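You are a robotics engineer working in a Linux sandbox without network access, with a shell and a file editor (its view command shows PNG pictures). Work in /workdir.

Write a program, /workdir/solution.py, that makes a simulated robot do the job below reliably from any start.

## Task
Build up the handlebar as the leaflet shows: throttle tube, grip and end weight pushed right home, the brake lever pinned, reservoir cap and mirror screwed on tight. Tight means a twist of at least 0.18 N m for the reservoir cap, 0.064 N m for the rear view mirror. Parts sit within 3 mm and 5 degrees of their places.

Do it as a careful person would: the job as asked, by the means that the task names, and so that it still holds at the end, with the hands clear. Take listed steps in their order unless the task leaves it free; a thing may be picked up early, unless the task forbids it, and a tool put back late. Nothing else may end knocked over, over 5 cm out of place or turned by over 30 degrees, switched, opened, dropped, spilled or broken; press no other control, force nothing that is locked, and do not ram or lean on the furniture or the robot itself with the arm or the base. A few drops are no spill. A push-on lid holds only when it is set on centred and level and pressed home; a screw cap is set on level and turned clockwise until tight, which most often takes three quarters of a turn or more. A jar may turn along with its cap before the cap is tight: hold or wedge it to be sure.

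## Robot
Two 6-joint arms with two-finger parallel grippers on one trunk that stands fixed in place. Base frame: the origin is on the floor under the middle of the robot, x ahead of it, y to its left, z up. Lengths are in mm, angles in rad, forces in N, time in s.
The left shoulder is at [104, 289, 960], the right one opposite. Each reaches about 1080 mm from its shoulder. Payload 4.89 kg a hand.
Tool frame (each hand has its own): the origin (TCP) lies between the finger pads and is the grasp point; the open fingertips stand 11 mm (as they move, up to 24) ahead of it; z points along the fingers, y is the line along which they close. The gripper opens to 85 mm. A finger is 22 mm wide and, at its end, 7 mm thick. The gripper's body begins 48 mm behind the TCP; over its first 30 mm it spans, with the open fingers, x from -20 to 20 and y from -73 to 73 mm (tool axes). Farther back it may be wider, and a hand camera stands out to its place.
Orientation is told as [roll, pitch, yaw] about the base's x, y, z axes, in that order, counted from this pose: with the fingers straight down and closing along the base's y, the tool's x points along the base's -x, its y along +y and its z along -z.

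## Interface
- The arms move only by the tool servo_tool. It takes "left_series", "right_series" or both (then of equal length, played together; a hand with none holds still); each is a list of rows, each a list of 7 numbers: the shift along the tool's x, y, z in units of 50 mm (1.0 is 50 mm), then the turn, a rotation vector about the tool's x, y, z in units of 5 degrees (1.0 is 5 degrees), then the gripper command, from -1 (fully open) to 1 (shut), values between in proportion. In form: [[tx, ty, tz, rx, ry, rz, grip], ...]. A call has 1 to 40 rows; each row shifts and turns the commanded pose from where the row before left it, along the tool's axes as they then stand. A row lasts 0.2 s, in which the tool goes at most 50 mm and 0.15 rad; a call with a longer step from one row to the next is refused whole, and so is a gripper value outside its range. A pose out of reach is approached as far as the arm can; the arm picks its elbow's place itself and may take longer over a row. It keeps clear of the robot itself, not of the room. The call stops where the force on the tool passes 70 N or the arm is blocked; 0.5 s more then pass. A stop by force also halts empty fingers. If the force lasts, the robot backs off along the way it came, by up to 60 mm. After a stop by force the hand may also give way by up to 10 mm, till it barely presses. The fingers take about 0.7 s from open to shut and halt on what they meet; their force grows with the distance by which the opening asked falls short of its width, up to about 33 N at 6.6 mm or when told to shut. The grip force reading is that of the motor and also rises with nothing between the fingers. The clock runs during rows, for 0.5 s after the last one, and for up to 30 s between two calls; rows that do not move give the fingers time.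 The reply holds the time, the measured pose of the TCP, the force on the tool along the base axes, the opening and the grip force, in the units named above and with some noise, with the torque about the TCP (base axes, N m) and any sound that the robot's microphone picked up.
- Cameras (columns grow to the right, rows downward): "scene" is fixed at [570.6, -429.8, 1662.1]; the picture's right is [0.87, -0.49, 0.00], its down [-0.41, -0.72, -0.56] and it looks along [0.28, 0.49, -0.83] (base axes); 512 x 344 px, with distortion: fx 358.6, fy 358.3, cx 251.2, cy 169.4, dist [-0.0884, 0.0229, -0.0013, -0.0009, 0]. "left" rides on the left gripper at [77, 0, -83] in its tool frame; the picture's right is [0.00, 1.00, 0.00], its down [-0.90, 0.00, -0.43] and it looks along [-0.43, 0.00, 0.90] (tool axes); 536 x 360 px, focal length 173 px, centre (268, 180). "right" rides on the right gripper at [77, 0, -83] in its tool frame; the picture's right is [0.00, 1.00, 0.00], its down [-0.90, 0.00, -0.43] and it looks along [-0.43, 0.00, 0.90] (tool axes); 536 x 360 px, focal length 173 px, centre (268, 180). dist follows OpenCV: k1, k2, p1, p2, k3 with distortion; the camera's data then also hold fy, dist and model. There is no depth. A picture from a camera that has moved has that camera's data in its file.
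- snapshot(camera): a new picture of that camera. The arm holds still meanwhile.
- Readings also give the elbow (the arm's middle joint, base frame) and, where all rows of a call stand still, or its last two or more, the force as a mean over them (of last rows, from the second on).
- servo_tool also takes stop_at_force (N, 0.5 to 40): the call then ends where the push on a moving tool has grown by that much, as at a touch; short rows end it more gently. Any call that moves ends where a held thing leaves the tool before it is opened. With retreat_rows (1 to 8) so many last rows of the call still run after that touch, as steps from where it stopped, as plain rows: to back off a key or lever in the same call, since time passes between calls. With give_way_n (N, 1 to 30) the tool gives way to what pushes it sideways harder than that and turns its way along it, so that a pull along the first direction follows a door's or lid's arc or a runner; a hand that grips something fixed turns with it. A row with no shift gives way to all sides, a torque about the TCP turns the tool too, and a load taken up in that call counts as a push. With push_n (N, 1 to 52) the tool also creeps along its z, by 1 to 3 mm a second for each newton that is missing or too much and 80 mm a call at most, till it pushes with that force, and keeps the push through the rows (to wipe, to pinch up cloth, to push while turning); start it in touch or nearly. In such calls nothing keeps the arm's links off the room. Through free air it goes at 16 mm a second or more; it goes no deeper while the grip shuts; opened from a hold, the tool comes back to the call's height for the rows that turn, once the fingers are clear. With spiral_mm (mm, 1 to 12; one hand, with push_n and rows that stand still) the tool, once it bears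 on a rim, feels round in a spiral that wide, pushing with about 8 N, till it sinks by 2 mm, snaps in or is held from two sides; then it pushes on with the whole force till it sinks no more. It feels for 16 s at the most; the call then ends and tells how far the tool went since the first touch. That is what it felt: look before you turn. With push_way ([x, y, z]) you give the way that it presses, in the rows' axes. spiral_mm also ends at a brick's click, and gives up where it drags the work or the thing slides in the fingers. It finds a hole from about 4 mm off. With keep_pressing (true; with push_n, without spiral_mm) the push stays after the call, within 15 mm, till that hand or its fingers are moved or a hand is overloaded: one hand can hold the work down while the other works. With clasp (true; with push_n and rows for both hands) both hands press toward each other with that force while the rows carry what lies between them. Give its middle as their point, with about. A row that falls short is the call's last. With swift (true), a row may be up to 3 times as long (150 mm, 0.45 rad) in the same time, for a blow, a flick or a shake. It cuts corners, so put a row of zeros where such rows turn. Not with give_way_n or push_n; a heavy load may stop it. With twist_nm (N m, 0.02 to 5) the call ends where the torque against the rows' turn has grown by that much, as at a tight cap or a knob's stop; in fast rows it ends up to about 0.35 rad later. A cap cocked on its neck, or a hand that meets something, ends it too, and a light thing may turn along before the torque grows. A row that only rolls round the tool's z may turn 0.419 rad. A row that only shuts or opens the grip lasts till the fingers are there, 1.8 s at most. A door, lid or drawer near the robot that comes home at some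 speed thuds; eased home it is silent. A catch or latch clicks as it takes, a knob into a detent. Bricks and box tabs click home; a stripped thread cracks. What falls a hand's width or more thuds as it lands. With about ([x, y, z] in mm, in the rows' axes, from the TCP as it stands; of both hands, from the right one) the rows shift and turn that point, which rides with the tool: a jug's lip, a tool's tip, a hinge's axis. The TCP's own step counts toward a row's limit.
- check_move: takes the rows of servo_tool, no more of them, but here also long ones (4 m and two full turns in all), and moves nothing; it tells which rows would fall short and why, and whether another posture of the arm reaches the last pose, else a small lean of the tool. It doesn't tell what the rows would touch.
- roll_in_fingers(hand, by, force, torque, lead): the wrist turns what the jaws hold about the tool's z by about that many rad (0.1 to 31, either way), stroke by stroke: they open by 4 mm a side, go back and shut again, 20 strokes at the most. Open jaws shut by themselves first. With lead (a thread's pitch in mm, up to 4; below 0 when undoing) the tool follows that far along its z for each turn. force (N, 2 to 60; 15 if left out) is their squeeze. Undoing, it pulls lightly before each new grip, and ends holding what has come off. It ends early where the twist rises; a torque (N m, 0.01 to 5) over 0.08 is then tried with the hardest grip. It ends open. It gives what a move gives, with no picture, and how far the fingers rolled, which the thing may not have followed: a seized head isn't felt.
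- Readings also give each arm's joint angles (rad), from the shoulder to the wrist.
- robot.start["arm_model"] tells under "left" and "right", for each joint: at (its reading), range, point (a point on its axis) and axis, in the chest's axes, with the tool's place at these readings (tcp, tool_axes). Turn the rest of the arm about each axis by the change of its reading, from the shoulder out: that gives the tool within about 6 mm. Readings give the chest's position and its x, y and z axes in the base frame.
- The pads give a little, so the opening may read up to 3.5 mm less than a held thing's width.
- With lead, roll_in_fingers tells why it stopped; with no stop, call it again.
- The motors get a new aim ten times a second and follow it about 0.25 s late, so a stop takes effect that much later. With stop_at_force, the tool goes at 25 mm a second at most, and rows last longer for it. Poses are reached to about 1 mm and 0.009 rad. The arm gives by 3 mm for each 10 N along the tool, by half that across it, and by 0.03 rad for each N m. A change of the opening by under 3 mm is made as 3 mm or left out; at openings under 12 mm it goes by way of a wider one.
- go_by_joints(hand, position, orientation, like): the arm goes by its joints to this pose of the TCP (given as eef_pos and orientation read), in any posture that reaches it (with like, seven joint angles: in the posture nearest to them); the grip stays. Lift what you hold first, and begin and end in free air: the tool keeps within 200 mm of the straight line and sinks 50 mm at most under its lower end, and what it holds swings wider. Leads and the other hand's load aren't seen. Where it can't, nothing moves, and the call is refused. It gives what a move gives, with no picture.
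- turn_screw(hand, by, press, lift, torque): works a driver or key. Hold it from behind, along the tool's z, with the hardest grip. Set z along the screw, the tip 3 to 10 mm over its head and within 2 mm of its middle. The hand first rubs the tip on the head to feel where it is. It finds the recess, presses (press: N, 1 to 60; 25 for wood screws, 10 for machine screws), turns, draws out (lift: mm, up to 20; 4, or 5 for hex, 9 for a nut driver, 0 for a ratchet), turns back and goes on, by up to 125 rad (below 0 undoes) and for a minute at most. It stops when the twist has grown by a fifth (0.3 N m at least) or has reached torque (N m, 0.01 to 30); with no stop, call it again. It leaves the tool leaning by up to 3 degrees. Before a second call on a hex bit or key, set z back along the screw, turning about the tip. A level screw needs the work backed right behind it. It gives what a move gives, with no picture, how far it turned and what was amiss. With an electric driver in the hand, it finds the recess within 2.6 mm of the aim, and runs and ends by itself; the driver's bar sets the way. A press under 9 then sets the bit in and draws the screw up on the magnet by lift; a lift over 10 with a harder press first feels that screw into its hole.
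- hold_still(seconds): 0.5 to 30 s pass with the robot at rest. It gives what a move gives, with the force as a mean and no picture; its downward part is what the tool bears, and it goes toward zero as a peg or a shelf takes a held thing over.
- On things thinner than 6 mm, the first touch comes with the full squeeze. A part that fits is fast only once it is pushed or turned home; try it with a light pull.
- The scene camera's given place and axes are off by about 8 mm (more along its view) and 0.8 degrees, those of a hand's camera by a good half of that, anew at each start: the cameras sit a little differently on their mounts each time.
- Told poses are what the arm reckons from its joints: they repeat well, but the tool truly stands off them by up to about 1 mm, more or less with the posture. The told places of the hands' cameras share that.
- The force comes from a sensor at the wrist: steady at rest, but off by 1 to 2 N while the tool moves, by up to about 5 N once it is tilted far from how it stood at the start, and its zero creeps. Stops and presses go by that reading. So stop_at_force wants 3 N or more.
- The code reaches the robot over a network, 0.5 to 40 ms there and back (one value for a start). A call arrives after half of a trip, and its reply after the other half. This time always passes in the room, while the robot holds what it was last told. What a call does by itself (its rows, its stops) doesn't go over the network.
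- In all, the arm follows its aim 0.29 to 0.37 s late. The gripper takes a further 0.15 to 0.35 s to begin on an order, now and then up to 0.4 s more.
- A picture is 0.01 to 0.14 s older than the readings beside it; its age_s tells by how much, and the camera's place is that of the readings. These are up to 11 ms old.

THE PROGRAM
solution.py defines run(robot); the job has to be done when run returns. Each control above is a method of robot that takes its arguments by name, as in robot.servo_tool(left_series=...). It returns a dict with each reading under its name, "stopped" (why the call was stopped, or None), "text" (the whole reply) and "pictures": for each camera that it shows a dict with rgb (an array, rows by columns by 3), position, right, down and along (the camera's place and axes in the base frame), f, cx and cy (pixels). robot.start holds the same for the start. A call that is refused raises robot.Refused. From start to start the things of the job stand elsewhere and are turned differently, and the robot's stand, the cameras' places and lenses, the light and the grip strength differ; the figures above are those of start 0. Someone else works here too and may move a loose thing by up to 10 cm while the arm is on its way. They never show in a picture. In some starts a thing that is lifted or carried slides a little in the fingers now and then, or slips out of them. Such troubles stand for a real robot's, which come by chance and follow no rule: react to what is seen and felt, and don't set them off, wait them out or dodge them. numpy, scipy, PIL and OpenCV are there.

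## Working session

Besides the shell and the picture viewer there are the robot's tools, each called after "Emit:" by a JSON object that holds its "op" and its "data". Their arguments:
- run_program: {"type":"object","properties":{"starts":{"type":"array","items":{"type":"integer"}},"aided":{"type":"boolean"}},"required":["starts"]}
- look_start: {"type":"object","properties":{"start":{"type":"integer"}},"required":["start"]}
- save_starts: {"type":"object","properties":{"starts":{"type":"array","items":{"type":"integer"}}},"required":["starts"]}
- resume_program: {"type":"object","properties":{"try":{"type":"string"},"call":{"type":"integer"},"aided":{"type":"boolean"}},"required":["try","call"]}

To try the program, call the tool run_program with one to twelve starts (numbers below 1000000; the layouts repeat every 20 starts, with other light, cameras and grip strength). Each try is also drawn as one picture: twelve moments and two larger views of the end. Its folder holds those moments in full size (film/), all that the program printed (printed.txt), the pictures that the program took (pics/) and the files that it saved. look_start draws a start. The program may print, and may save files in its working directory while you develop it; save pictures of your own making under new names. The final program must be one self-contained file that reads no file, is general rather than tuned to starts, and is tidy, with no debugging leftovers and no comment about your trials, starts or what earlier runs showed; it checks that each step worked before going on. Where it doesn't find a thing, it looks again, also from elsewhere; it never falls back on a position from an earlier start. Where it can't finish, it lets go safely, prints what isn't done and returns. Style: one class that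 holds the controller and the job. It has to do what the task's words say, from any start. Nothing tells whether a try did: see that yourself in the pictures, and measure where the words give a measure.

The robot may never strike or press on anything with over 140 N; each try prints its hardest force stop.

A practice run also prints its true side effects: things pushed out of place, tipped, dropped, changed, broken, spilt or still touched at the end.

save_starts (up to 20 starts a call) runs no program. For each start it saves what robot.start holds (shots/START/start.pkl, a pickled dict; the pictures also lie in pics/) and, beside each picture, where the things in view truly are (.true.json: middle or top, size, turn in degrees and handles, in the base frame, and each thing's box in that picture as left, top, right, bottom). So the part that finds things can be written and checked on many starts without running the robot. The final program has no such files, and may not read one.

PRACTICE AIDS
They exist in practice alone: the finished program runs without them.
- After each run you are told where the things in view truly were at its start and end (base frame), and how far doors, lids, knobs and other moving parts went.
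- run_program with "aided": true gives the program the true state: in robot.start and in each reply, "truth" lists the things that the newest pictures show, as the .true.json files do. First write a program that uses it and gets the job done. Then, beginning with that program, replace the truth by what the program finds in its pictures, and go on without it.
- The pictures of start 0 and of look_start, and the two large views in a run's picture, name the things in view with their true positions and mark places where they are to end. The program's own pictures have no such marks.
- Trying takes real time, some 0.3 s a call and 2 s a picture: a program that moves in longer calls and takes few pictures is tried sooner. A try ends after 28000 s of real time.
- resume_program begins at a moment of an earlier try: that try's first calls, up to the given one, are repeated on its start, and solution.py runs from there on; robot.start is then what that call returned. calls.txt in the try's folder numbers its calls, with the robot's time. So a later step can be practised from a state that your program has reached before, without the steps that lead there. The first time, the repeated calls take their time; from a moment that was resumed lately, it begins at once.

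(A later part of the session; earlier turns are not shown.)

```bash
cd /workdir && cat src/g_job.py src/z_run.py
```

```text
    # ---- Looking for things

    def survey(self):
        """Finds the board and the jig, how the cameras truly sit, and then the leaflet and the parts."""
        views = self.overview(0)
        pose = self.find_board(views)
        self.things.update({name: placed(name, pose) for name in ("board", "bench", "holders", "jig")})
        board, jig = self.things["board"], self.things["jig"]
        mounts = [(self.mounts[hand], (5, 5, 5, 0.5, 0.5, 0.5)) for hand in HANDS]
        self.fit(views, [(board, (30, 30, 30, 0.3, 0.3, 5)), *mounts], (16, 10, 6, 3))
        jig.pose = board.pose
        for hand in HANDS:
            outward = SIDE[hand] * Y
            spot = carry(board.pose, [[-70, 0, 40]]) + 130 * outward
            for toward, side in ((Z, outward), (Z + 0.7 * outward, outward), (Z - 0.8 * X, -X),
                                 (Z - 0.5 * outward, -outward), (Z, -outward)):
                views.append(self.viewpoint(hand, spot, toward, 290, side))
            self.park(hand)
        self.fit(views, [(board, (10, 10, 10, 0.1, 0.1, 2)), *mounts], (10, 5, 3))
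        jig.pose = board.pose
        self.fit(views, [(board, STEADY), (jig, (10, 10, 1, 0.1, 0.1, 3)), *mounts], (5, 3, 2, 2))
        self.things["bench"].pose = self.things["holders"].pose = board.pose
        if min(self.score(board), self.score(jig)) < FOUND:
            raise RuntimeError("the board with the jig was not found")
        views = views[:2] + views[2::2]
        self.settle(self.search("leaflet", views, carry(board.pose, X * 350), (250, 600), 15), views, 14, 0.2)
        for name in ("grip", "tube", "weight", "lever", "mirror", "cap", "diaphragm", "plate", "pin"):
            self.scan(name, views)

    def overview(self, round_):
        """Views from high over the bench, from other places in each round."""
        views = []
        for hand in HANDS:
            self.park(OTHER[hand])
            for x, y, lean in [[(740, 190, 0)], [(700, 60, 10), (720, 380, 0)], [(620, 250, -10), (800, 280, 30)]][round_ % 3]:
                self.go(hand, shift(x, SIDE[hand] * y, 1130 - 40 * (round_ > 0)) @ twist(Y * -lean) @ DOWN)
                views.append(self.snap(hand))
        self.park(HANDS[-1])
        return views

    def scan(self, name, views):
        """Seeks a part all over the bench."""
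        self.things.pop(name, None)
        board, holder = self.things["board"].pose, PARTS[name].holder
        guesses = self.search(name, views, board[:3, 3], (300, 520), 4 if name == "pin" else 5)
        if holder is not None:
            guesses.append(placed(name, board @ holder))
        return self.settle(guesses, views, 5)

    def close_views(self, points):
        """Views of some points from three sides, by the hand that is nearer to them."""
        hand = min(HANDS, key=lambda side: np.linalg.norm(self.shoulders[side] - points.mean(0)))
        self.park(OTHER[hand])
        gap = 130 + np.ptp(points, axis=0).max() / 2
        outward = SIDE[hand] * Y
        return [self.viewpoint(hand, points, toward, gap, -X) for toward in (Z - 0.9 * X - 0.3 * outward, Z + 0.2 * X, Z + outward)]

    def locate(self, name):
        """Looks closely at a part where it was last seen, and all over the bench if it is not there. Gives the views."""
        for round_ in range(1, 7):
            if name not in self.things and not self.scan(name, self.overview(round_)):
                continue
            known = self.things.pop(name)
            middle = carry(known.pose, known.middle)
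            self.things[name] = known
            views = self.close_views(self.spots(known))
            if not self.settle([placed(name, known.pose, known.slack), *self.on_jig(name, middle)], views, 5, 0):
                continue
            if self.depth_left(name) is None or self.score(self.things[name]) < FOUND:
                guesses = [self.things[name], *self.search(name, views, middle, [60 + np.ptp(cloud(name), axis=0).max()] * 2, 3)]
                if not self.settle(guesses, views, 4):
                    del self.things[name]
                    continue
            thing = self.things[name]
            if self.depth_left(name) is not None:
                self.fit(views, [(thing, thing.slack), (self.things["jig"], STEADY), *((view, DRIFT) for view in views[1:])], (3, 2, 2))
            if np.linalg.norm(carry(thing.pose, thing.middle) - middle) < 30:
                return views
        raise RuntimeError(f"the {name} is nowhere to be seen")

    def spots(self, thing):
        points = cloud(thing.name)
        return carry(self.where(thing), points[::len(points) // 40 + 1])

    def on_jig(self, name, near):
        """Guesses at a part that is at home or on its way in, if that is near."""
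        home, way = self.home(name), self.things["jig"].pose[:3, :3] @ PARTS[name].ready
        if np.linalg.norm(home[:3, 3] - near) > 260:
            return []
        way = way * (1, 1, name != "lever")
        parts = np.arange(0, np.linalg.norm(way) - 10, 8)
        rest, slack = (home @ twist(X * 2), IN_JAWS) if name == "lever" else (home, ON_BAR if name in SLID else IN_BORE)
        return [placed(name, shift(unit(way) * part) @ rest, slack) for part in parts]

    def offset(self, name, pose=None):
        """How far a part is from its place, in the axes of that place, and by how many degrees it is askew."""
        error = inverse(self.home(name)) @ (self.where(self.things[name]) if pose is None else pose)
        return error[:3, 3], angle(error[:3, 1], Y) if name == "lever" else angle(error[:3, 2], Z)

    def depth_left(self, name):
        """How much farther a part that has started on its way in has to go; None if it has not started."""
        off, askew = self.offset(name)
        if name == "lever":
            return np.linalg.norm(off) if np.linalg.norm(off) < 25 and askew < 25 else None
        started = np.hypot(*off[:2]) < 6 and -5 < off[2] < np.linalg.norm(PARTS[name].ready) - 12 and askew < 15
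        return off[2] if started else None

    def seated(self, name):
        off, askew = self.offset(name)
        return np.linalg.norm(off) < 2 and askew < 4.5

    # ---- Taking and leaving parts

    def confirm(self, thing, hand, views):
        """Takes a new view and refines a resting part's pose with it; the part must still be there."""
        views.append(self.snap(hand))
        self.fit(views, [(thing, thing.slack)], (3, 2, 2))
        if thing.counts[-1] > 8 and thing.scores[-1] < 0.5 * self.score(thing):
            raise RuntimeError(f"the {thing.name} is no longer where it was seen")

    def take(self, name, plan, views, squeeze):
        """Goes to a part, checks that it is still there, and closes the fingers on it."""
        thing, part, hand = self.things[name], PARTS[name], plan.hand
        self.park(OTHER[hand])
        self.set_fingers(hand, part.opening)
        self.go(hand, self.backed(hand, plan.tool))
        tool, thing.pose = plan.tool, plan.tool @ inverse(plan.grasp)
        for gap in (12, 0):
            before = carry(thing.pose, thing.middle)
            self.confirm(thing, hand, views)
            tool = shift(carry(thing.pose, thing.middle) - before) @ tool
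            self.slide(hand, tool @ shift(Z * -gap), stop_at_force=6)
            if (inverse(tool) @ self.tool(hand))[2, 3] < -gap - 3:
                raise RuntimeError(f"the fingers met something before the {name}")
        self.confirm(thing, hand, views)
        self.set_fingers(hand, squeeze)
        if abs(self.width(hand) - part.width) > (7 if name == "grip" else 3):
            raise RuntimeError(f"the fingers closed to {self.width(hand)} mm on the {name}")
        held = inverse(self.tool(hand)) @ thing.pose
        pinch = carry(held @ plan.grasp, Z * (fingertip(part.width) - 5))
        squared = twist(swing((held @ plan.grasp)[:3, 1], Y), pinch) @ held
        if self.depth_left(name) is None:
            self.origin = thing.pose
        thing.hand, thing.pose = hand, shift(Y * -pinch[1]) @ squared

    def lift(self, thing, away=LIFT):
        self.slide(thing.hand, shift(away) @ self.tool(thing.hand), PARTS[thing.name].pace / 3)
        self.check_hold(thing, [self.snap(thing.hand)])

    def check_hold(self, thing, views):
        """Finds how a held part lies in the fingers and, where another hand looks on, where the jig is against it."""
        hand, name = thing.hand, thing.name
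        if len(views) > 1:
            self.fit(views, [(self.things["jig"], STEADY), *((view, DRIFT) for view in views[1:])], (4, 2, 2))
        if self.width(hand) > PARTS[name].width - 4:
            self.settle([placed(name, thing.pose, slack, hand) for slack in (FIRM, HELD)], views, 5, 0)
            held, pads = self.things[name], Z * fingertip(self.width(hand))
            if held.scores[held.counts > 15].min(initial=1) < SURE:
                slips = product((0, -10, 10), (0, 8), (0, -8, 8, -20, 20, -35, 35))
                self.settle([placed(name, shift(x, 0, z) @ twist(Y * turn, pads) @ thing.pose, HELD, hand) for x, z, turn in slips],
                            views, 6, self.score(held) + 0.08)
            if self.score(self.things[name]) > FOUND - 0.08:
                return
        raise RuntimeError(f"the {name} is not in the {hand} hand")

    def let_go(self, hand):
        """Opens the fingers off what they hold and backs the hand away."""
        thing = self.load(hand)
        if thing:
            thing.pose, thing.hand, thing.slack = self.where(thing), None, ASKEW
            self.set_fingers(hand, PARTS[thing.name].opening)
        self.back_off(hand)

    def backed(self, hand, tool):
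        """A tool pose drawn back along the fingers, by STANDOFF where the arm reaches that."""
        poses = [tool @ shift(Z * -gap) for gap in (STANDOFF, 40, 25)]
        return next((pose for pose in poses if self.spare(hand, [pose]) > 0), poses[-1])

    def back_off(self, hand):
        self.slide(hand, self.backed(hand, self.tool(hand)), 12)

    def bring(self, thing, pose, away, tilt=None):
        """Carries a held part to where it stands off a pose by away."""
        hand, name = thing.hand, thing.name
        tool = self.roomiest(name, hand, self.stations(name, hand, inverse(thing.pose), pose, away, tilt), -4)[1]
        if tool is None:
            raise RuntimeError(f"the {name} cannot be set in as it lies in the fingers")
        self.go(hand, shift(away) @ tool)

    def move_over(self, name, views):
        """Lays a part down where and as it can be taken to the jig."""
        thing = self.things[name]
        for pose in islice(self.resting_places(name), 8):
            plan = self.plan(name, [(thing.pose, LIFT), (pose, LIFT)], MAKESHIFT.get(name, ()))
            if plan:
                self.take(name, plan, views, PARTS[name].squeeze)
                self.lift(thing)
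                self.bring(self.things[name], pose, LIFT)
                self.push(plan.hand, -Z, LIFT[2] + 4, 3)
                self.let_go(plan.hand)
                return
        raise RuntimeError(f"no hand can take the {name} as it lies")

    # ---- Setting parts in

    def push(self, hand, way, length, force, step=3):
        """Moves along a way till the push grows by force, and tells whether it did."""
        return self.slide(hand, shift(unit(way) * length) @ self.tool(hand), step, stop_at_force=force)

    def aligned(self, thing, offset):
        """The tool pose that puts a held part square to its place and off it by offset (in the jig's axes)."""
        home, pose = self.home(thing.name), self.where(thing)
        if thing.name in ROUND:
            home = frame(home[:3, 3], home[:3, 2], pose[:3, 0])
        return shift(self.things["jig"].pose[:3, :3] @ offset) @ home @ inverse(thing.pose)

    def line_up(self, name):
        """Holds a part ready before its place, watched by both cameras till it stands right."""
        part, hand, jig = PARTS[name], self.things[name].hand, self.things["jig"]
        self.reserved[hand] = [self.aligned(self.things[name], part.ready * 0)]
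        mouth = carry(jig.pose, part.home[:3, 3] + part.ready - unit(part.ready) * 8) + ring(X * 0, Z, 7, 12)
        for _ in range(3):
            across = unit(np.cross(Z, (self.tool(hand) @ CAMERA)[:3, 3] - mouth[0]))
            across *= np.sign(across @ (self.shoulders[OTHER[hand]] - mouth[0]))
            toward = jig.pose[:3, :3] @ part.watch if part.watch else across + 0.6 * Z
            view = self.viewpoint(OTHER[hand], mouth, toward, 150)
            self.check_hold(self.things[name], [self.snap(hand), view])
            goal, tool = self.aligned(self.things[name], part.ready), self.tool(hand)
            self.slide(hand, goal, 4)
            if np.linalg.norm((goal - tool)[:3, 3]) < 3 and np.linalg.norm(turn_of(inverse(tool) @ goal)) < 2:
                break
        self.reserved[hand] = []

    def feed(self, name, force, enough):
        """Moves a held part in along its axis till it meets force, feeling round the mouth till it is in far enough."""
        thing, axis = self.things[name], self.home(name)[:3, 2]
        hand, start = thing.hand, self.tool(thing.hand)
        for aside in [X * 0, *ring(X * 0, axis, 1, 5)]:
            if aside.any():
                gap = (self.tool(hand) - start)[:3, 3] @ axis + 6
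                self.slide(hand, shift(axis * 6) @ self.tool(hand))
                self.slide(hand, shift(axis * gap + aside) @ start)
            self.push(hand, -axis, self.offset(name)[0][2] + (-5 if name in SLID else 3), force)
            if self.offset(name)[0][2] < enough:
                return True
        return False

    def ease_grip(self):
        """Lets the grip spring back to round while the fingers are level, so that it cannot roll off them."""
        hand, axis = self.things["grip"].hand, self.home("grip")[:3, 2]
        tool = self.tool(hand)
        self.go(hand, shift(Z * 110) @ twist(axis * 20, tool[:3, 3]) @ tool)
        self.set_fingers(hand, EASED)
        self.follow(hand, [self.tool(hand)] * 10)
        self.go(hand, tool)

    def start_grip(self):
        """Slips the lightly held grip onto the tube, takes hold of it and rolls the hand up clear of the holders."""
        hand, axis = self.things["grip"].hand, self.home("grip")[:3, 2]
        self.slide(hand, self.aligned(self.things["grip"], PARTS["grip"].ready + Y * 36), 2)
        self.check_hold(self.things["grip"], [self.snap(hand), self.snap(OTHER[hand])])
        if (self.depth_left("grip") or np.inf) > 110:
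            return False
        self.set_fingers(hand, 0)
        self.slide(hand, twist(axis * -15, self.home("grip")[:3, 3]) @ self.tool(hand), 6)
        return True

    def seat_lever(self):
        """Lays the lever's eye on the lower jaw and moves it into the corner of the perch, where the holes meet."""
        hand, axes = self.things["lever"].hand, self.things["jig"].pose[:3, :3]
        for axis, way, force in ((2, -1, 3), (1, 1, 7), (0, -1, 4)):
            for _ in range(2):
                self.push(hand, way * axes[:, axis], abs(self.offset("lever")[0][axis]) + 4, force, 2)
                if way * self.offset("lever")[0][axis] > -1:
                    break
            if abs(self.offset("lever")[0][axis]) > 2.5:
                self.slide(hand, shift(axes @ (1, -30 - self.offset("lever")[0][1], 0.5)) @ self.tool(hand), 4)
                return False
            if axis == 2:
                self.slide(hand, shift(Z * 0.4) @ self.tool(hand))
        return True

    def set_in(self, name):
        """Carries a held part to the jig and sets it in, lining it up anew if it does not go."""
        part, hand = PARTS[name], self.things[name].hand
        self.bring(self.things[name], *self.home_stop(name))
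        if name == "grip":
            self.ease_grip()
        for _ in range(3):
            self.line_up(name)
            ready = self.tool(hand)
            if name in ("grip", "lever"):
                entered = self.start_grip() if name == "grip" else self.seat_lever()
            else:
                entered = self.feed(name, *ENTRY[name])
            if entered:
                return
            self.slide(hand, ready, 4)
        raise RuntimeError(f"the {name} does not go in")

    def push_home(self, name):
        """Pushes a held part along the bar till it stops, the last bit slowly."""
        hand, axis = self.things[name].hand, self.home(name)[:3, 2]
        depth = self.offset(name)[0][2]
        if depth < 7 or not self.push(hand, -axis, depth - 5, 16):
            self.push(hand, -axis, 16, 13, 1)

    def fetch(self, name, views):
        """Takes a part from where it is, be that part way in, and brings it home."""
        thing, started = self.things[name], self.depth_left(name) is not None
        if started and name in SLID:
            plan = self.plan(name, [(thing.pose, self.home(name)[:3, 3] - thing.pose[:3, 3])])
        else:
            away = self.things["jig"].pose[:3, :3] @ (PARTS[name].ready * (1, 1, name != "lever")) if started else LIFT
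            plan = self.plan(name, [(thing.pose, away), self.home_stop(name)])
        if plan is None:
            self.move_over(name, views)
            return
        if started and name in SLID:
            self.take(name, plan, views, 0)
        else:
            self.take(name, plan, views, PARTS[name].squeeze)
            self.lift(thing, away)
            self.set_in(name)
        if name in SLID:
            self.push_home(name)
        self.let_go(plan.hand)

    def press(self, name):
        """Presses a part that has started on its way down, with shut fingertips."""
        thing, top = self.things[name], Z * cloud(name)[:, 2].max()
        spot = carry(thing.pose, top * (name != "diaphragm") + Z * 3 * (name == "diaphragm")) + Z * (fingertip(0) + 12)
        obstacles = self.obstacles("left", (name, "right"))
        tools = [(self.spare(hand, [tool]) + 5 * self.clearance(hand, [shift(Z * -14) @ tool], 0, obstacles), hand, tool)
                 for hand in HANDS for tool in (shift(spot) @ twist(Z * yaw) @ DOWN for yaw in range(0, 360, 45))]
        _, hand, tool = max(tools, key=lambda entry_: entry_[0])
        self.park(OTHER[hand])
        self.set_fingers(hand, 0)
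        self.go(hand, tool)
        self.push(hand, -Z, 16 + self.depth_left(name), 12, 1.5)
        self.back_off(hand)

    # ---- Screwing parts tight

    def screw(self, name, views):
        """Takes a part that stands on its thread straight from above and turns it till it is tight."""
        plan = self.plan(name, [(self.things[name].pose, LIFT, 0)])
        if plan is None:
            raise RuntimeError(f"no hand reaches the {name} from above")
        if name == "cap":
            self.screw_cap(plan, views)
        else:
            self.screw_mirror(plan, views)
        self.tight.add(name)

    def screw_cap(self, plan, views):
        hand, cap = plan.hand, self.things["cap"]
        self.take("cap", plan, views, 0)
        cap.pose, cap.hand = self.home("cap"), None
        for _ in range(4):
            self.reply.update(self.robot.roll_in_fingers(hand=hand, by=8, force=25, torque=0.3, lead=2.4))
            self.opening[hand] = self.width(hand)
            if "torque" in (self.reply["stopped"] or ""):
                self.back_off(hand)
                return
        raise RuntimeError("the cap does not get tight")

    def screw_mirror(self, plan, views):
        """Turns the mirror by its head in half turns; between them the open hand rises over it and rolls back."""
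        hand, mirror = plan.hand, self.things["mirror"]
        stem = self.home("mirror")[:3, 3]
        self.take("mirror", plan, views, 0)
        for _ in range(12):
            tool = self.tool(hand)
            stroke = int(min(180, 150 - self.posture(hand, tool)[1]) / 2)
            self.follow(hand, [twist(Z * -2 * step, stem) @ tool for step in range(1, stroke + 1)], twist_nm=0.12)
            if self.reply["stopped"]:
                self.follow(hand, [self.tool(hand) @ twist(Z * 0.2 * step) for step in (1, 2, 3, 3, 3)])
                if abs(self.reply[hand + "_moment"][2]) > 0.12:
                    self.let_go(hand)
                    return
            else:
                tool = twist(Z * 180, stem) @ self.tool(hand)
                self.let_go(hand)
                self.slide(hand, shift(Z * STANDOFF) @ tool, 45)
                self.slide(hand, tool, stop_at_force=6)
                self.set_fingers(hand, 0)
                mirror.pose, mirror.hand = inverse(self.tool(hand)) @ mirror.pose, hand
        raise RuntimeError("the mirror does not get tight")

    # ---- The job

    def free(self, hand):
        """Frees a hand after a step that went wrong, laying down what it may still hold."""
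        thing, self.reserved[hand] = self.load(hand), []
        if thing and self.depth_left(thing.name) is None and self.width(hand) > PARTS[thing.name].width - 4:
            self.set_fingers(hand, PARTS[thing.name].squeeze)
            for pose in [*islice(self.resting_places(thing.name), 3), self.origin]:
                with suppress(RuntimeError):
                    self.bring(thing, pose, LIFT)
                    break
            self.push(hand, -Z, lowest(thing.name, inverse(self.things["board"].pose) @ self.where(thing)) - BENCH + 4, 3)
        if thing or self.clearance(hand, [self.tool(hand)], self.width(hand), self.obstacles(hand)) < 15:
            self.let_go(hand)

    def build(self, name):
        """Gets one part into its place, going by what it finds each time that it looks."""
        pressed = False
        for _ in range(10):
            try:
                views = self.locate(name)
                started = self.depth_left(name) is not None
                if started and name in SCREWED - self.tight:
                    self.screw(name, views)
                elif self.seated(name):
                    self.done.add(name)
                    return
                elif started and name in ("pin", "diaphragm", "plate") and not pressed:
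                    pressed = True
                    self.press(name)
                else:
                    pressed = False
                    self.fetch(name, views)
            except (RuntimeError, self.robot.Refused) as trouble:
                print(f"Trying anew: {trouble}.")
                for hand in HANDS:
                    self.free(hand)
        raise RuntimeError(f"the {name} is not in its place")

    def run(self):
        try:
            self.survey()
            for name in PARTS:
                self.build(name)
        except (RuntimeError, self.robot.Refused) as trouble:
            print(f"Stopped: {trouble}. Not done: {', '.join(name for name in PARTS if name not in self.done)}.")
        for hand in HANDS:
            with suppress(RuntimeError):
                self.park(hand)


def run(robot):
    Handlebar(robot).run()
```

```bash
cd /workdir && cat dev/tail.py dev/x1.py res.py lg.sh ed.py t19.py t17.py off.py; ls; ls runs | tail -20
```

```text
import pickle, time, base64, zlib, traceback
np.set_printoptions(precision=1, suppress=True, linewidth=200)
NAMES={'throttle tube':'tube','rubber grip':'grip','bar end weight':'weight','brake lever':'lever','pivot pin':'pin','rubber diaphragm':'diaphragm','diaphragm plate':'plate','reservoir cap':'cap','rear view mirror':'mirror','handlebar leaflet':'leaflet','handlebar':'jig'}
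class Spy:
    def __init__(s, robot): s.r = robot; s.start = robot.start; s.Refused = robot.Refused; s.n = 0; s.truth = {}
    def __getattr__(s, k):
        def f(**a):
            o = getattr(s.r, k)(**a); s.n += 1; s.last = o
            if k == 'snapshot':
                for t in o.get('truth') or []:
                    if t['name'] in NAMES: s.truth[NAMES[t['name']]] = (s.n, t)
            else: s.moved = s.n
            return o
        return f
LOG = open('log.txt', 'w')
def log(*a): LOG.write(' '.join(str(x) for x in a) + '\n'); LOG.flush()
def mid(name, pose):
    P = np.vstack([p.points for p in SHAPES[name]]); return carry(pose, (P.min(0) + P.max(0)) / 2)
class Dev(Handlebar):
    cur = None; nv = 0
    def state(s):
        return dict(things={k: dict(vars(t)) for k, t in s.things.items()}, mounts={k: m.pose for k, m in s.mounts.items()}, wood=s.wood, opening=dict(s.opening),
                    extra={k: v for k, v in vars(s).items() if k in ('tight', 'done')})
    def restore(s, d):
        s.things = {k: SimpleNamespace(**t) for k, t in d['things'].items()}; s.wood = d['wood']; s.opening = d['opening']; s.done = set(list(PARTS)[:list(PARTS).index(FROM)]); vars(s).update(d.get('extra', {}))
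        for k, p in d['mounts'].items(): s.mounts[k].pose = p
    def snap(s, hand):
        v = super().snap(hand); s.nv += 1
        pickle.dump(dict(rgb=v.rgb.astype(np.uint8), camera=hand, state=s.state(), cur=s.cur, reply={**{k: x for k, x in s.reply.items() if k not in ('pictures', 'text', 'arm_model')}, 'truth': s.robot.last.get('truth')}), open(f'v{s.nv:03d}.pkl', 'wb'))
        return v
    def follow(s, hand, poses, **k):
        r = super().follow(hand, poses, **k); t = s.reply.get('text', '')
        if (r and 'by as much as was asked' not in r and 'grew by the amount' not in r) or 'reach' in t or 'sound' in t or 'short' in t or 'leant' in t: log(f'[{s.robot.n}] STOP', hand, r, '|', [l for l in t.split('\n') if 'leant' in l or 'reach' in l or 'sound' in l or 'short' in l])
        e = (s.tool(hand) - poses[-1])[:3, 3]
        if not r and np.linalg.norm(e) > 3 and 'stop_at_force' not in k: log(f'[{s.robot.n}] MISS', hand, e, len(poses), )
        return r
    def let_go(s, hand):
        if s.cur == 'mirror': log('   F', s.force(hand), np.array(s.reply[hand + '_moment']).round(2).tolist())
        super().let_go(hand)
    def note(s, tag):
        t = s.things.get(s.cur); o = f"[{s.robot.n} v{s.nv} {s.reply['time_s']:.0f}s] {s.cur} {tag}"
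        if t is not None and 'jig' in s.things:
            off, askew = s.offset(s.cur)
            o += f" off {off} {askew:.1f}" if np.linalg.norm(off) < 170 and (t.hand or s.depth_left(s.cur) is not None) else f" at {mid(s.cur, s.where(t)) - s.things['board'].pose[:3, 3]} tilt {angle(s.where(t)[:3, 2], Z):.0f}"
            if hasattr(t, 'scores'): o += ' s' + ','.join(f'{x:.2f}/{c:.0f}'[1:] for x, c in zip(t.scores, t.counts))
            if t.hand: o += f" {t.hand[0]} w{s.width(t.hand)} F{s.force(t.hand)}"
            n, tr = s.robot.truth.get(s.cur, (-1, None))
            if n > s.robot.moved: o += f" ERR {mid(s.cur, s.where(t)) - tr['centre']} tilt {tr['tilt']}"
        log(o)
    def build(s, name):
        s.cur = name; pickle.dump((s.robot.moved, s.state()), open(f'state_{name}.pkl', 'wb')); t = time.process_time()
        try: return super().build(name)
        finally: log(f'== {name} cpu {time.process_time() - t:.0f}')
def wrap(k):
    f = getattr(Dev, k)
    def g(s, *a, **kw):
        try: r = f(s, *a, **kw)
        except RuntimeError as e: s.note(f'{k} FAILED {e}'); raise
        s.note(k + (f' {r}' if isinstance(r, (bool, np.bool_)) else '')); return r
    setattr(Dev, k, g)
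for k in 'locate confirm take check_hold line_up push feed move_over let_go scan ease_grip seat_lever start_grip press screw_cap screw_mirror free nudge'.split():
    if hasattr(Handlebar, k): wrap(k)
STATE = None
FROM = None
def run(robot):
    h = Dev(Spy(robot)); h.robot.moved = 0
    try:
        if STATE is None: h.run()
        else:
            h.restore(pickle.loads(zlib.decompress(base64.b64decode(STATE)))); h.survey = lambda: None
            build = h.build; skip = list(PARTS)[:list(PARTS).index(FROM)]
            h.build = lambda name: skip.remove(name) if name in skip else build(name)
            h.run()
    except Exception: log(traceback.format_exc()); print('CRASH', traceback.format_exc()[-300:])

def set_in(s, name):
    hand = s.things[name].hand
    s.bring(s.things[name], *s.home_stop(name))
    def look(tag):
        try: s.check_hold(s.things['grip'], [s.snap(hand), s.snap(OTHER[hand])])
        finally: log('   ', tag, 'in tool', carry(s.things['grip'].pose, Z * 57), 'ff', s.reply[hand + '_finger_force'])
    for trial, (first, eased) in enumerate(((28.5, 32.5), (28.5, 31.5), (28.5, 33.5), (30.5, None), (28.5, 32.5))):
        if first != 28.5: s.set_fingers(hand, 26); s.set_fingers(hand, first)
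        s.line_up('grip'); log('TRIAL', first, eased)
        s.slide(hand, s.aligned(s.things['grip'], Y * -118.5), 2, stop_at_force=3); look('touch')
        if eased:
            s.opening[hand] = eased; t = s.tool(hand)
            s.follow(hand, [t] * 2 + [shift(Y * 0.25 * k) @ t for k in range(1, 9)]); look('eased')
        s.slide(hand, s.aligned(s.things['grip'], Y * -100), 1.5, stop_at_force=5); look('fed')
        s.set_fingers(hand, 28.5)
        s.slide(hand, s.aligned(s.things['grip'], Y * -135), 3)
    raise SystemExit
Dev.set_in = set_in
# res.py run_dir part : dev solution that resumes at a part's start
import sys,pickle,zlib,base64,subprocess,os
subprocess.run(['./mk.sh','dev/tail.py']); d=sys.argv[1]
n,st=pickle.load(open(f'runs/{d}/state_{sys.argv[2]}.pkl','rb'))
s=open('solution.py').read().replace("STATE = None","STATE = %r"%base64.b64encode(zlib.compress(pickle.dumps(st))).decode()).replace("FROM = None","FROM = %r"%sys.argv[2])
s=s.replace("lens = robot.start[\"pictures\"][\"left\"]","lens = dict(f=172.8,cx=268,cy=180)").replace('robot.start["arm_model"][hand]["point"][0]','(60,SIDE[hand]*420,0)')
s+=''.join(open(f).read() for f in sys.argv[3:])
open('solution.py','w').write(s); print('own call',n); os.system(f"wc -l runs/{d}/calls.txt")
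#!/bin/bash
# lg.sh run [grep]
cd /workdir; for d in runs/$1*; do echo "# $d"; grep -v '^  \|scan True\|confirm at\|^Traceback' $d/log.txt | grep -E "${2:-.}" | sed -E 's/ +/ /g; s/\[ /[/g; s/\. / /g; s/\.\]/]/g' | cut -c1-${3:-170}; done
def sub(p,a,b):
    p=p if '/' in p else [f for f in __import__('glob').glob('src/'+p+'_*.py')][0]
    s=open(p).read(); assert s.count(a)==1,(p,s.count(a),a); open(p,'w').write(s.replace(a,b))
def between(p,a,b,new):
    p=p if '/' in p else [f for f in __import__('glob').glob('src/'+p+'_*.py')][0]
    s=open(p).read(); i=s.index(a); j=s.index(b,i) if b else len(s); open(p,'w').write(s[:i]+new+s[j:])
exec(open('off.py').read())
def load(run,i,n=9):
    h=Handlebar(Fake(n)); d=pickle.load(open(f'runs/{run}/v{i:03d}.pkl','rb')); st=d['state']
    h.things={k:SimpleNamespace(**t) for k,t in st['things'].items()}; h.wood=st['wood']; h.opening=st['opening']; vars(h).update(st.get('extra',{}))
    for k,p in st['mounts'].items(): h.mounts[k].pose=p
    return h,mkview(h,f'runs/{run}/v{i:03d}.pkl')
def V(h,run,i): return mkview(h,f'runs/{run}/v{i:03d}.pkl')
def why(h,name,stop,grasps=None,top=1):
  part=PARTS[name]
  for hand in HANDS:
    for gi,(c,g) in enumerate(grasps or part.grasps):
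        st=h.stations(name,hand,g,*stop); best=None
        for cost,(tool,backed,away) in st[:12]:
            legs=[([tool,*h.line(hand,tool,backed,12)],part.opening),([tool,*h.line(hand,tool,away,25)],part.width)]
            gaps={k:round(min(h.clearance(hand,p,o,[(h.where(t),SHAPES[k])]) for p,o in legs),1) for k,t in h.things.items() if k!=name}
            if best is None or min(gaps.values())>best[0]: best=(min(gaps.values()),cost,tool,gaps)
        if best: print(hand[0],gi,len(st),round(best[1]),best[2][:3,2].round(1),{k:float(v) for k,v in best[3].items() if v<4})
exec(open('off.py').read())
def world(n):
    T={}
    for c in ['scene','left','right']:
        for t in json.load(open(f'shots/{n}/pics/000_{c}.true.json'))['things']:
            if t['name'] in NAMES: T[NAMES[t['name']]]=t
    h=Handlebar(Fake(n)); B=shift(804,Y0.get(n,-30),754)
    for name in ("board", "bench", "holders", "jig"): h.things[name]=placed(name,B)
    for name,p in PARTS.items():
        if p.holder is not None: h.things[name]=placed(name,B@p.holder)
        elif name in T:
            t=T[name]; c=np.array(t['centre']); rel=c-B[:3,3]
            if name=='pin': R=twist(Z*t['yaw'])@twist(Y*90) if t['tilt'] else np.eye(4)
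            else: R=twist((-Y if rel[0]<-160 else -X)*t['tilt'])
            th=placed(name,R); th.pose=shift(c-centre(th))@R; h.things[name]=th
            if t['tilt'] in (0,90): th.pose[2,3]+=(754 if c[2]>757 or (name=='pin' and t['tilt'] and c[2]>755) else 740)-lowest(name,th.pose)
    t=T.get('leaflet'); h.things['leaflet']=placed('leaflet',shift(t['centre'][:2],740)@twist(Z*(t['yaw']+90)) if t else B@shift(338,48,-14))
    return h,B
if __name__=='__main__':
  for n in map(int,sys.argv[1:]):
    h,B=world(n); out=[]
    for name in PARTS:
        if name not in h.things: continue
        t0=time.time(); th=h.things[name]; p=h.plan(name,[(th.pose,LIFT),h.home_stop(name)]); tag=''
        if not p:
            tag='RELAY '
            for pose in islice(h.resting_places(name),10):
                p=h.plan(name,[(th.pose,LIFT),(pose,LIFT)])
                if p: break
        out.append(f"{name[:4]} {tag}"+(f"{p.hand[0]}{angle(p.tool[:3,2],-Z):.0f}" if p else 'NONE')+(f" {time.time()-t0:.0f}s" if time.time()-t0>2 else ''))
        th.pose=h.home(name)
    print(n,' | '.join(out),flush=True)
import os; os.environ['OMP_NUM_THREADS']='1'; os.environ['OPENBLAS_NUM_THREADS']='1'
import glob,pickle,time,json,sys
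open('lib.py','w').write(''.join(open(f).read() for f in sorted(glob.glob('src/[a-y]_*.py'))))
exec(compile(open('lib.py').read(),'lib.py','exec'))
np.set_printoptions(precision=2,suppress=True,linewidth=170)
Y0={2:-130,7:-130,11:-130,18:-130,19:-130,1:-80,16:-80,0:70,17:170}
class Fake:
    """kinematics only"""
    class Refused(Exception): pass
    def __init__(s,n):
        s.start=pickle.load(open(f'shots/{n%20}/start.pkl','rb')); s.r={k:v for k,v in s.start.items() if k!='pictures'}; s.calls=0; s.rows=0
    def servo_tool(s,**k):
        for h in HANDS:
            rows=k.get(h+'_series')
            if not rows: continue
            T=shift(s.r[h+'_eef_pos']); T[:3,:3]=Rotation.from_euler('xyz',s.r[h+'_orientation']).as_matrix(); T=T@DOWN
            for r in rows:
                assert np.linalg.norm(r[:3])<=1.0001 and np.linalg.norm(r[3:6])*5<=(24 if np.linalg.norm(r[3:5])<1e-6 else 8.59),r
                T=T@shift(np.array(r[:3])*50)@twist(np.array(r[3:6])*5); s.r[h+'_grip_width']=(1-r[6])/2*85; s.rows+=1
            s.r[h+'_eef_pos']=T[:3,3]; s.r[h+'_orientation']=Rotation.from_matrix((T@inverse(DOWN))[:3,:3]).as_euler('xyz')
        s.calls+=1; return dict(s.r)
    def snapshot(s,camera): return {'pictures':{camera:{'rgb':s.rgb}}}
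def mkview(h,path):
    d=pickle.load(open(path,'rb')); h.reply.update(d['reply']); h.robot.rgb=d['rgb']; v=Handlebar.snap(h,d['camera']); v.d=d; return v
def thing(name,pose,hand=None): return SimpleNamespace(name=name,pose=pose,middle=cloud(name).mean(0),hand=hand)
def tile(ims, cols, out='v/a.png'):
    H = max(i.shape[0] for i in ims); W = max(i.shape[1] for i in ims)
    ims = [np.pad(i, ((0, H - i.shape[0]), (0, W - i.shape[1]), (0, 0))) for i in ims]
    while len(ims) % cols: ims.append(np.zeros_like(ims[0]))
    cv2.imwrite(out, np.vstack([np.hstack(ims[i:i + cols]) for i in range(0, len(ims), cols)]))
def draw(h,v,things,sc=2,at=None,size=(160,120),gain=.7,span=2):
    im=cv2.resize(np.clip(255*(v.rgb[:,:,::-1]/255)**gain,0,255).astype(np.uint8),None,fx=sc,fy=sc,interpolation=cv2.INTER_CUBIC)
    for t in things:
        P,N,C=h.outline(t,v)
        if not len(P): continue
        o,pl,_=h.edges(v,P,N,C,span); u=h.project(v,P)[0]
        for a,b,c in zip(u,o,pl):
            x,y=((a+.5)*sc-.5).round().astype(int); col=(255,0,255) if c<.25 else (0,255,0) if abs(b)<.6 else (0,0,255) if b>0 else (255,160,0)
            im[y:y+1+(sc>3),x:x+1+(sc>3)]=col
    if at is not None:
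        u=h.project(v,np.array(at,float))[0]; w,hh=size; x=int(np.clip(u[0]-w/2,0,536-w)); y=int(np.clip(u[1]-hh/2,0,360-hh)); im=im[y*sc:(y+hh)*sc,x*sc:(x+w)*sc]
    return im
NAMES={'throttle tube':'tube','rubber grip':'grip','bar end weight':'weight','brake lever':'lever','pivot pin':'pin','rubber diaphragm':'diaphragm','diaphragm plate':'plate','reservoir cap':'cap','rear view mirror':'mirror','handlebar leaflet':'leaflet','handlebar':'jig','handlebar board':'board'}
def truths(views):
    T={}
    for v in views:
        for t in v.d['reply'].get('truth') or []:
            if t['name'] in NAMES: T[NAMES[t['name']]]=t
    return T
def centre(t,pose=None):
    P=np.vstack([p.points for p in SHAPES[t.name]]); return carry(t.pose if pose is None else pose,(P.min(0)+P.max(0))/2)
def residuals(h,t,v,R,span=2):
    P,N,C=h.outline(t,v)
    if not len(P): return
    o,pl,sc=h.edges(v,P,N,C,span); W=h.where(t,v); L=carry(inverse(W),P); n=N@W[:3,:3]
    k=np.array([abs(distance(p,L))+(C!=p.colour)*9 for p in SHAPES[t.name]]).argmin(0)
    for i in set(k): 
        m=(k==i)&(pl>.3); R.setdefault((t.name,i),[]).append(np.c_[o,sc,n,L][m])
def regress(R,round_=ROUND):
    for key in sorted(R):
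        D=np.vstack(R[key]); o,sc,n=D[:,0],D[:,1],D[:,2:5]
        if len(o)<20: continue
        if key[0] in round_: A=np.c_[np.hypot(n[:,0],n[:,1]),np.maximum(-n[:,2],0)*-1,np.maximum(n[:,2],0)]; lab='r,z0,z1'
        else: A=np.stack([np.minimum(n,0),np.maximum(n,0)],-1).reshape(-1,6); lab='x0,x1,y0,y1,z0,z1'
        A=A*sc[:,None]; x=np.zeros(A.shape[1])
        for _ in range(8):
            w=1/(1+((o-A@x)/.4)**2); x=np.linalg.solve(A.T*w@A+np.eye(len(x))*3,A.T*w@o)
        p=SHAPES[key[0]][key[1]]; print(key,len(o),np.c_[p.points.min(0),p.points.max(0)].ravel().round(1).tolist(),lab,x.round(1),'mad',np.median(abs(o)).round(2),np.median(abs(o-A@x)).round(2))
c0.py
c1.py
cal9.pkl
dev
ed.py
lg.sh
lib.py
log.txt
m0.py
mk.sh
o1.py
o2.py
off.py
par.sh
pics
res.py
runs
sheet.py
shots
show.py
solution.py
src
start0
t1.py
t10.py
t11.py
t12.py
t13.py
t14.py
t15.py
t16.py
t17.py
t18.py
t19.py
t2.py
t20.py
t21.py
t22.py
t23.py
t3.py
t4.py
t5.py
t6.py
t7.py
t8.py
t9.py
tab.py
v
029_start9
030_start9
031_start9
032_start9
033_start9
034_start9
035_start9
036_start9
037_start9
038_start9
039_start9
040_start9
041_start9
042_start12
042_start17
042_start2
042_start3
043_start12
044_start12
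045_start12
```

```bash
cd /workdir && ./lg.sh 043 . 200 | head -60; ./lg.sh 042_start17 'pin' 200 | head -50
```

```text
# runs/043_start12
[7 v3 168s] grip locate at [-95.1 231.2 32.5] tilt 90 s.67/138,.76/142,.67/119 ERR [-0.2 1.1 0.2] tilt 90
[15 v6 183s] grip take at [-95.5 230.9 33.1] tilt 90 s.61/139,.77/140,.67/119,.68/151,.64/172,.62/171 l w28.3 F[0 -0.6 1 ]
[17 v7 186s] grip check_hold at [-95.3 231.2 73 ] tilt 89 s.70/119 l w28.9 F[-0.5 0.2 -0.3] ERR [0.6 1.2 2.7] tilt 90
[20] MISS right [0.8 -3 0 ] 18
[23 v9 202s] grip check_hold off [1.5 1.1 134 ] 0.9 s.53/121,.47/105 l w28.9 F[2.1 0.3 3 ] ERR [-1.6 0.3 0.9] tilt 90
[24 v9 204s] grip line_up off [-0.1 -0.4 135.5] 0.3 s.53/121,.47/105 l w28.9 F[2.4 0.4 3.3]
TRIAL 28.5 32.5
[27 v11 207s] grip check_hold off [0.2 0.7 120.3] 0.9 s.51/97,.45/114 l w28.9 F[2.2 0 3.1] ERR [-1.9 0.4 0.9] tilt 89
[30 v13 212s] grip check_hold off [0.3 -2.8 120.2] 4.8 s.44/110,.65/95 l w33.3 F[2.6 0 3.9] ERR [-0.5 0.5 -0 ] tilt 92
[33 v15 217s] grip check_hold off [-0 -0.1 102.5] 4.6 s.43/122,.71/137 l w33.3 F[2.2 -0.3 3 ] ERR [-0.1 0.5 -0.1] tilt 91
[38 v17 225s] grip check_hold off [-0.2 1.1 135.8] 0.7 s.30/146,.59/124 l w32.8 F[2.8 1 3.5] ERR [-0 -0.2 -0.6] tilt 90
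[39 v17 228s] grip line_up off [-0 -0.2 134.7] 0.2 s.30/146,.59/124 l w32.5 F[3 1 3.1]
TRIAL 28.5 31.5
[42 v19 231s] grip check_hold off [-0.5 -0.7 118.4] 0.4 s.34/121,.63/134 l w32.5 F[2.4 0.1 3.2] ERR [-0 0.2 -0.4] tilt 90
[45 v21 235s] grip check_hold off [0.1 0.2 116 ] 4.8 s.38/122,.68/124 l w33.5 F[1.6 0.3 4.4] ERR [-0.4 -0.2 -0.6] tilt 91
[48 v23 240s] grip check_hold off [0.6 0.2 101 ] 1.2 s.42/119,.68/147 l w32.8 F[2.9 -1.8 4.2] ERR [-0.2 2 -0.8] tilt 90
[53 v25 248s] grip check_hold off [-0.2 1.4 135 ] 0.2 s.38/125,.58/132 l w32.8 F[3.4 0.9 4 ] ERR [-0 -0 -0.5] tilt 89
[54 v25 250s] grip line_up off [-0.3 0.2 135.4] 0.2 s.38/125,.58/132 l w33.3 F[2.8 0.9 3.5]
TRIAL 28.5 33.5
[57 v27 253s] grip check_hold off [-0.2 0.1 117.7] 0.4 s.32/118,.67/144 l w32.8 F[2.7 0 3.5] ERR [0.2 1 -0.7] tilt 90
[60 v29 258s] grip check_hold off [0.5 -0 114.8] 4.1 s.33/118,.72/141 l w34.1 F[3 0.4 3.4] ERR [0.4 -0.1 0.3] tilt 90
[63 v31 262s] grip check_hold off [-0.3 -0.4 100.5] 0.4 s.34/115,.75/150 l w34.1 F[3.1 0.9 3.6] ERR [-0.4 -0.1 -0.2] tilt 90
[70 v33 273s] grip check_hold off [-0.6 1.8 134.9] 0.5 s.33/122,.68/132 l w34.1 F[3.2 0.7 4 ] ERR [-0.1 -0.5 0.2] tilt 90
[71 v33 276s] grip line_up off [0.1 -0.2 134.9] 0.0 s.33/122,.68/132 l w34.1 F[3.1 0.4 4 ]
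TRIAL 30.5 None
[74 v35 278s] grip check_hold off [-0.1 -0.5 118.3] 0.3 s.37/117,.73/140 l w34.1 F[3.1 0.2 4.6] ERR [-0.2 0.1 -0.1] tilt 90
[77 v37 283s] grip check_hold off [0.1 -1.3 100.6] 0.4 s.39/116,.76/152 l w34.1 F[3.3 0.7 4.2] ERR [-0.3 1 0.8] tilt 90
[82 v39 291s] grip check_hold off [-0.6 1.4 134.5] 0.4 s.37/122,.62/132 l w34.1 F[3.3 1 3.8] ERR [0.4 0.3 0.4] tilt 90
[83 v39 294s] grip line_up off [-0.1 0.1 135.4] 0.1 s.37/122,.62/132 l w34.1 F[2.8 0.8 4 ]
TRIAL 28.5 32.5
[86 v41 296s] grip check_hold off [0.1 -1.1 117.6] 0.4 s.36/116,.73/140 l w34.1 F[3.3 1 4.1] ERR [-0.4 0.9 -0 ] tilt 90
[89 v43 300s] grip check_hold off [-0.2 -1.2 116.7] 0.3 s.37/114,.72/141 l w34.1 F[3.4 0.8 3.8] ERR [-0.3 0.8 -0.3] tilt 90
[92 v45 305s] grip check_hold off [0.4 -0.3 99.3] 0.4 s.39/115,.76/154 l w34.1 F[2.8 0.8 4.1] ERR [0.2 0.2 0.5] tilt 89
== grip cpu 40
# runs/042_start17
[186 v65 404s] pin locate at [155.5 -158 6.9] tilt 90 s.56/51,.73/48,.76/48 ERR [-0.5 -0.4 -0.4] tilt 90
[186 v65 404s] pin move_over FAILED no hand can take the pin as it lies at [155.5 -158 6.9] tilt 90 s.56/51,.73/48,.76/48 ERR [-0.5 -0.4 -0.4] tilt 90
[186 v65 404s] pin free at [155.5 -158 6.9] tilt 90 s.56/51,.73/48,.76/48 ERR [-0.5 -0.4 -0.4] tilt 90
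[186 v65 404s] pin free at [155.5 -158 6.9] tilt 90 s.56/51,.73/48,.76/48 ERR [-0.5 -0.4 -0.4] tilt 90
[192 v68 440s] pin locate at [155.2 -157.8 7 ] tilt 91 s.60/50,.68/48,.68/48 ERR [-0.8 -0.2 -0.3] tilt 90
[192 v68 440s] pin move_over FAILED no hand can take the pin as it lies at [155.2 -157.8 7 ] tilt 91 s.60/50,.68/48,.68/48 ERR [-0.8 -0.2 -0.3] tilt 90
[192 v68 440s] pin free at [155.2 -157.8 7 ] tilt 91 s.60/50,.68/48,.68/48 ERR [-0.8 -0.2 -0.3] tilt 90
[192 v68 440s] pin free at [155.2 -157.8 7 ] tilt 91 s.60/50,.68/48,.68/48 ERR [-0.8 -0.2 -0.3] tilt 90
[198 v71 476s] pin locate at [155.2 -158.1 7.2] tilt 94 s.57/49,.70/48,.71/48 ERR [-0.8 -0.5 -0 ] tilt 90
[198 v71 476s] pin move_over FAILED no hand can take the pin as it lies at [155.2 -158.1 7.2] tilt 94 s.57/49,.70/48,.71/48 ERR [-0.8 -0.5 -0 ] tilt 90
[198 v71 476s] pin free at [155.2 -158.1 7.2] tilt 94 s.57/49,.70/48,.71/48 ERR [-0.8 -0.5 -0 ] tilt 90
[198 v71 476s] pin free at [155.2 -158.1 7.2] tilt 94 s.57/49,.70/48,.71/48 ERR [-0.8 -0.5 -0 ] tilt 90
[204 v74 511s] pin locate at [155.8 -158.1 6.4] tilt 90 s.62/49,.70/48,.68/48 ERR [-0.2 -0.5 -0.9] tilt 90
[204 v74 511s] pin move_over FAILED no hand can take the pin as it lies at [155.8 -158.1 6.4] tilt 90 s.62/49,.70/48,.68/48 ERR [-0.2 -0.5 -0.9] tilt 90
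[204 v74 511s] pin free at [155.8 -158.1 6.4] tilt 90 s.62/49,.70/48,.68/48 ERR [-0.2 -0.5 -0.9] tilt 90
[204 v74 511s] pin free at [155.8 -158.1 6.4] tilt 90 s.62/49,.70/48,.68/48 ERR [-0.2 -0.5 -0.9] tilt 90
[210 v77 547s] pin locate at [155.6 -158.1 6.7] tilt 90 s.58/48,.70/48,.70/48 ERR [-0.5 -0.5 -0.6] tilt 90
[210 v77 547s] pin move_over FAILED no hand can take the pin as it lies at [155.6 -158.1 6.7] tilt 90 s.58/48,.70/48,.70/48 ERR [-0.5 -0.5 -0.6] tilt 90
[210 v77 547s] pin free at [155.6 -158.1 6.7] tilt 90 s.58/48,.70/48,.70/48 ERR [-0.5 -0.5 -0.6] tilt 90
[210 v77 547s] pin free at [155.6 -158.1 6.7] tilt 90 s.58/48,.70/48,.70/48 ERR [-0.5 -0.5 -0.6] tilt 90
[216 v80 583s] pin locate at [155.2 -157.9 7.6] tilt 95 s.59/49,.70/46,.71/46 ERR [-0.8 -0.3 0.3] tilt 90
[224 v83 602s] pin take at [156.2 -157.7 7.1] tilt 91 s.61/47,.70/51,.71/51,.68/41,.57/51,.56/56 l w12.8 F[0.3 0.3 -1.1]
[226 v84 604s] pin check_hold at [156.3 -158 46.3] tilt 91 s.54/49 l w12.8 F[0.8 0.4 -1.4] ERR [0.3 0.6 0 ] tilt 89
[228 v84 618s] pin push True at [-115.4 -24.4 6.4] tilt 90 s.54/49 l w12.8 F[1 0.2 2 ]
[230 v84 621s] pin let_go at [-115.4 -24.4 6.4] tilt 90 s.54/49
[230 v84 621s] pin move_over at [-115.4 -24.4 6.4] tilt 90 s.54/49
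[236 v87 637s] pin locate at [-114.5 -24.1 6.1] tilt 88 s.65/50,.65/51,.75/41 ERR [0.5 -0.5 -0.1] tilt 90
[244 v90 650s] pin take at [-115.5 -24.1 6.4] tilt 89 s.63/49,.68/49,.73/42,.63/24,.73/26,.67/27 l w12.8 F[0.9 1 -0.8]
[246 v91 651s] pin check_hold at [-115 -24.5 47.2] tilt 89 s.66/27 l w12.8 F[1 0.9 -1.7] ERR [-0 0.1 -0.1] tilt 90
[247 v91 658s] pin line_up FAILED the right hand finds no place to look from off [-0.2 0.9 31.2] 0.2 s.66/27 l w12.8 F[0.7 0.1 0.6]
[250 v91 682s] pin push True at [-115.5 -24.4 6.7] tilt 90 s.66/27 l w12.8 F[1.1 -0.2 -0.8]
[252 v91 686s] pin let_go at [-115.5 -24.4 6.7] tilt 90 s.66/27
[252 v91 686s] pin free at [-115.5 -24.4 6.7] tilt 90 s.66/27
[252 v91 686s] pin free at [-115.5 -24.4 6.7] tilt 90 s.66/27
[258 v94 701s] pin locate at [-115 -24.5 6.2] tilt 89 s.61/49,.58/49,.75/42 ERR [-0 0.1 -0 ] tilt 90
[266 v97 714s] pin take at [-115.1 -24.5 6.4] tilt 89 s.62/49,.57/49,.72/43,.68/23,.70/26,.59/27 l w12.8 F[1 1 -1]
[268 v98 716s] pin check_hold at [-114.9 -24.5 47.1] tilt 89 s.67/27 l w12.8 F[1 0.3 -1.4] ERR [0.1 0.1 -0.1] tilt 90
[269 v98 722s] pin line_up FAILED the right hand finds no place to look from off [-0.2 1.4 32.2] 0.4 s.67/27 l w12.8 F[0.9 0.1 0.7]
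[272 v98 750s] pin push True at [-114.4 -24.7 6.9] tilt 90 s.67/27 l w12.8 F[0.3 -0.3 -0.6]
[274 v98 753s] pin let_go at [-114.4 -24.7 6.9] tilt 90 s.67/27
[274 v98 753s] pin free at [-114.4 -24.7 6.9] tilt 90 s.67/27
[274 v98 753s] pin free at [-114.4 -24.7 6.9] tilt 90 s.67/27
[280 v101 769s] pin locate at [-114.4 -24.6 6.2] tilt 88 s.62/50,.56/50,.72/40 ERR [-0.4 0 -0 ] tilt 90
[288 v104 784s] pin take at [-114.2 -24.6 6.5] tilt 89 s.68/50,.54/51,.70/41,.66/26,.74/26,.58/27 l w12.8 F[0.7 0.3 -1.1]
[290 v105 786s] pin check_hold at [-114.5 -24.6 46.4] tilt 89 s.67/27 l w12.8 F[0.5 0.5 -1.6] ERR [-0.6 -0 0.1] tilt 90
[291 v105 793s] pin line_up FAILED the right hand finds no place to look from off [-0.2 -0.5 32.3] 0.1 s.67/27 l w12.8 F[0.4 0.4 0.8]
[294 v105 817s] pin push True at [-114.6 -24.2 7.3] tilt 90 s.67/27 l w12.8 F[0.7 0.5 -0.3]
[296 v105 820s] pin let_go at [-114.6 -24.2 7.3] tilt 90 s.67/27
[296 v105 820s] pin free at [-114.6 -24.2 7.3] tilt 90 s.67/27
```

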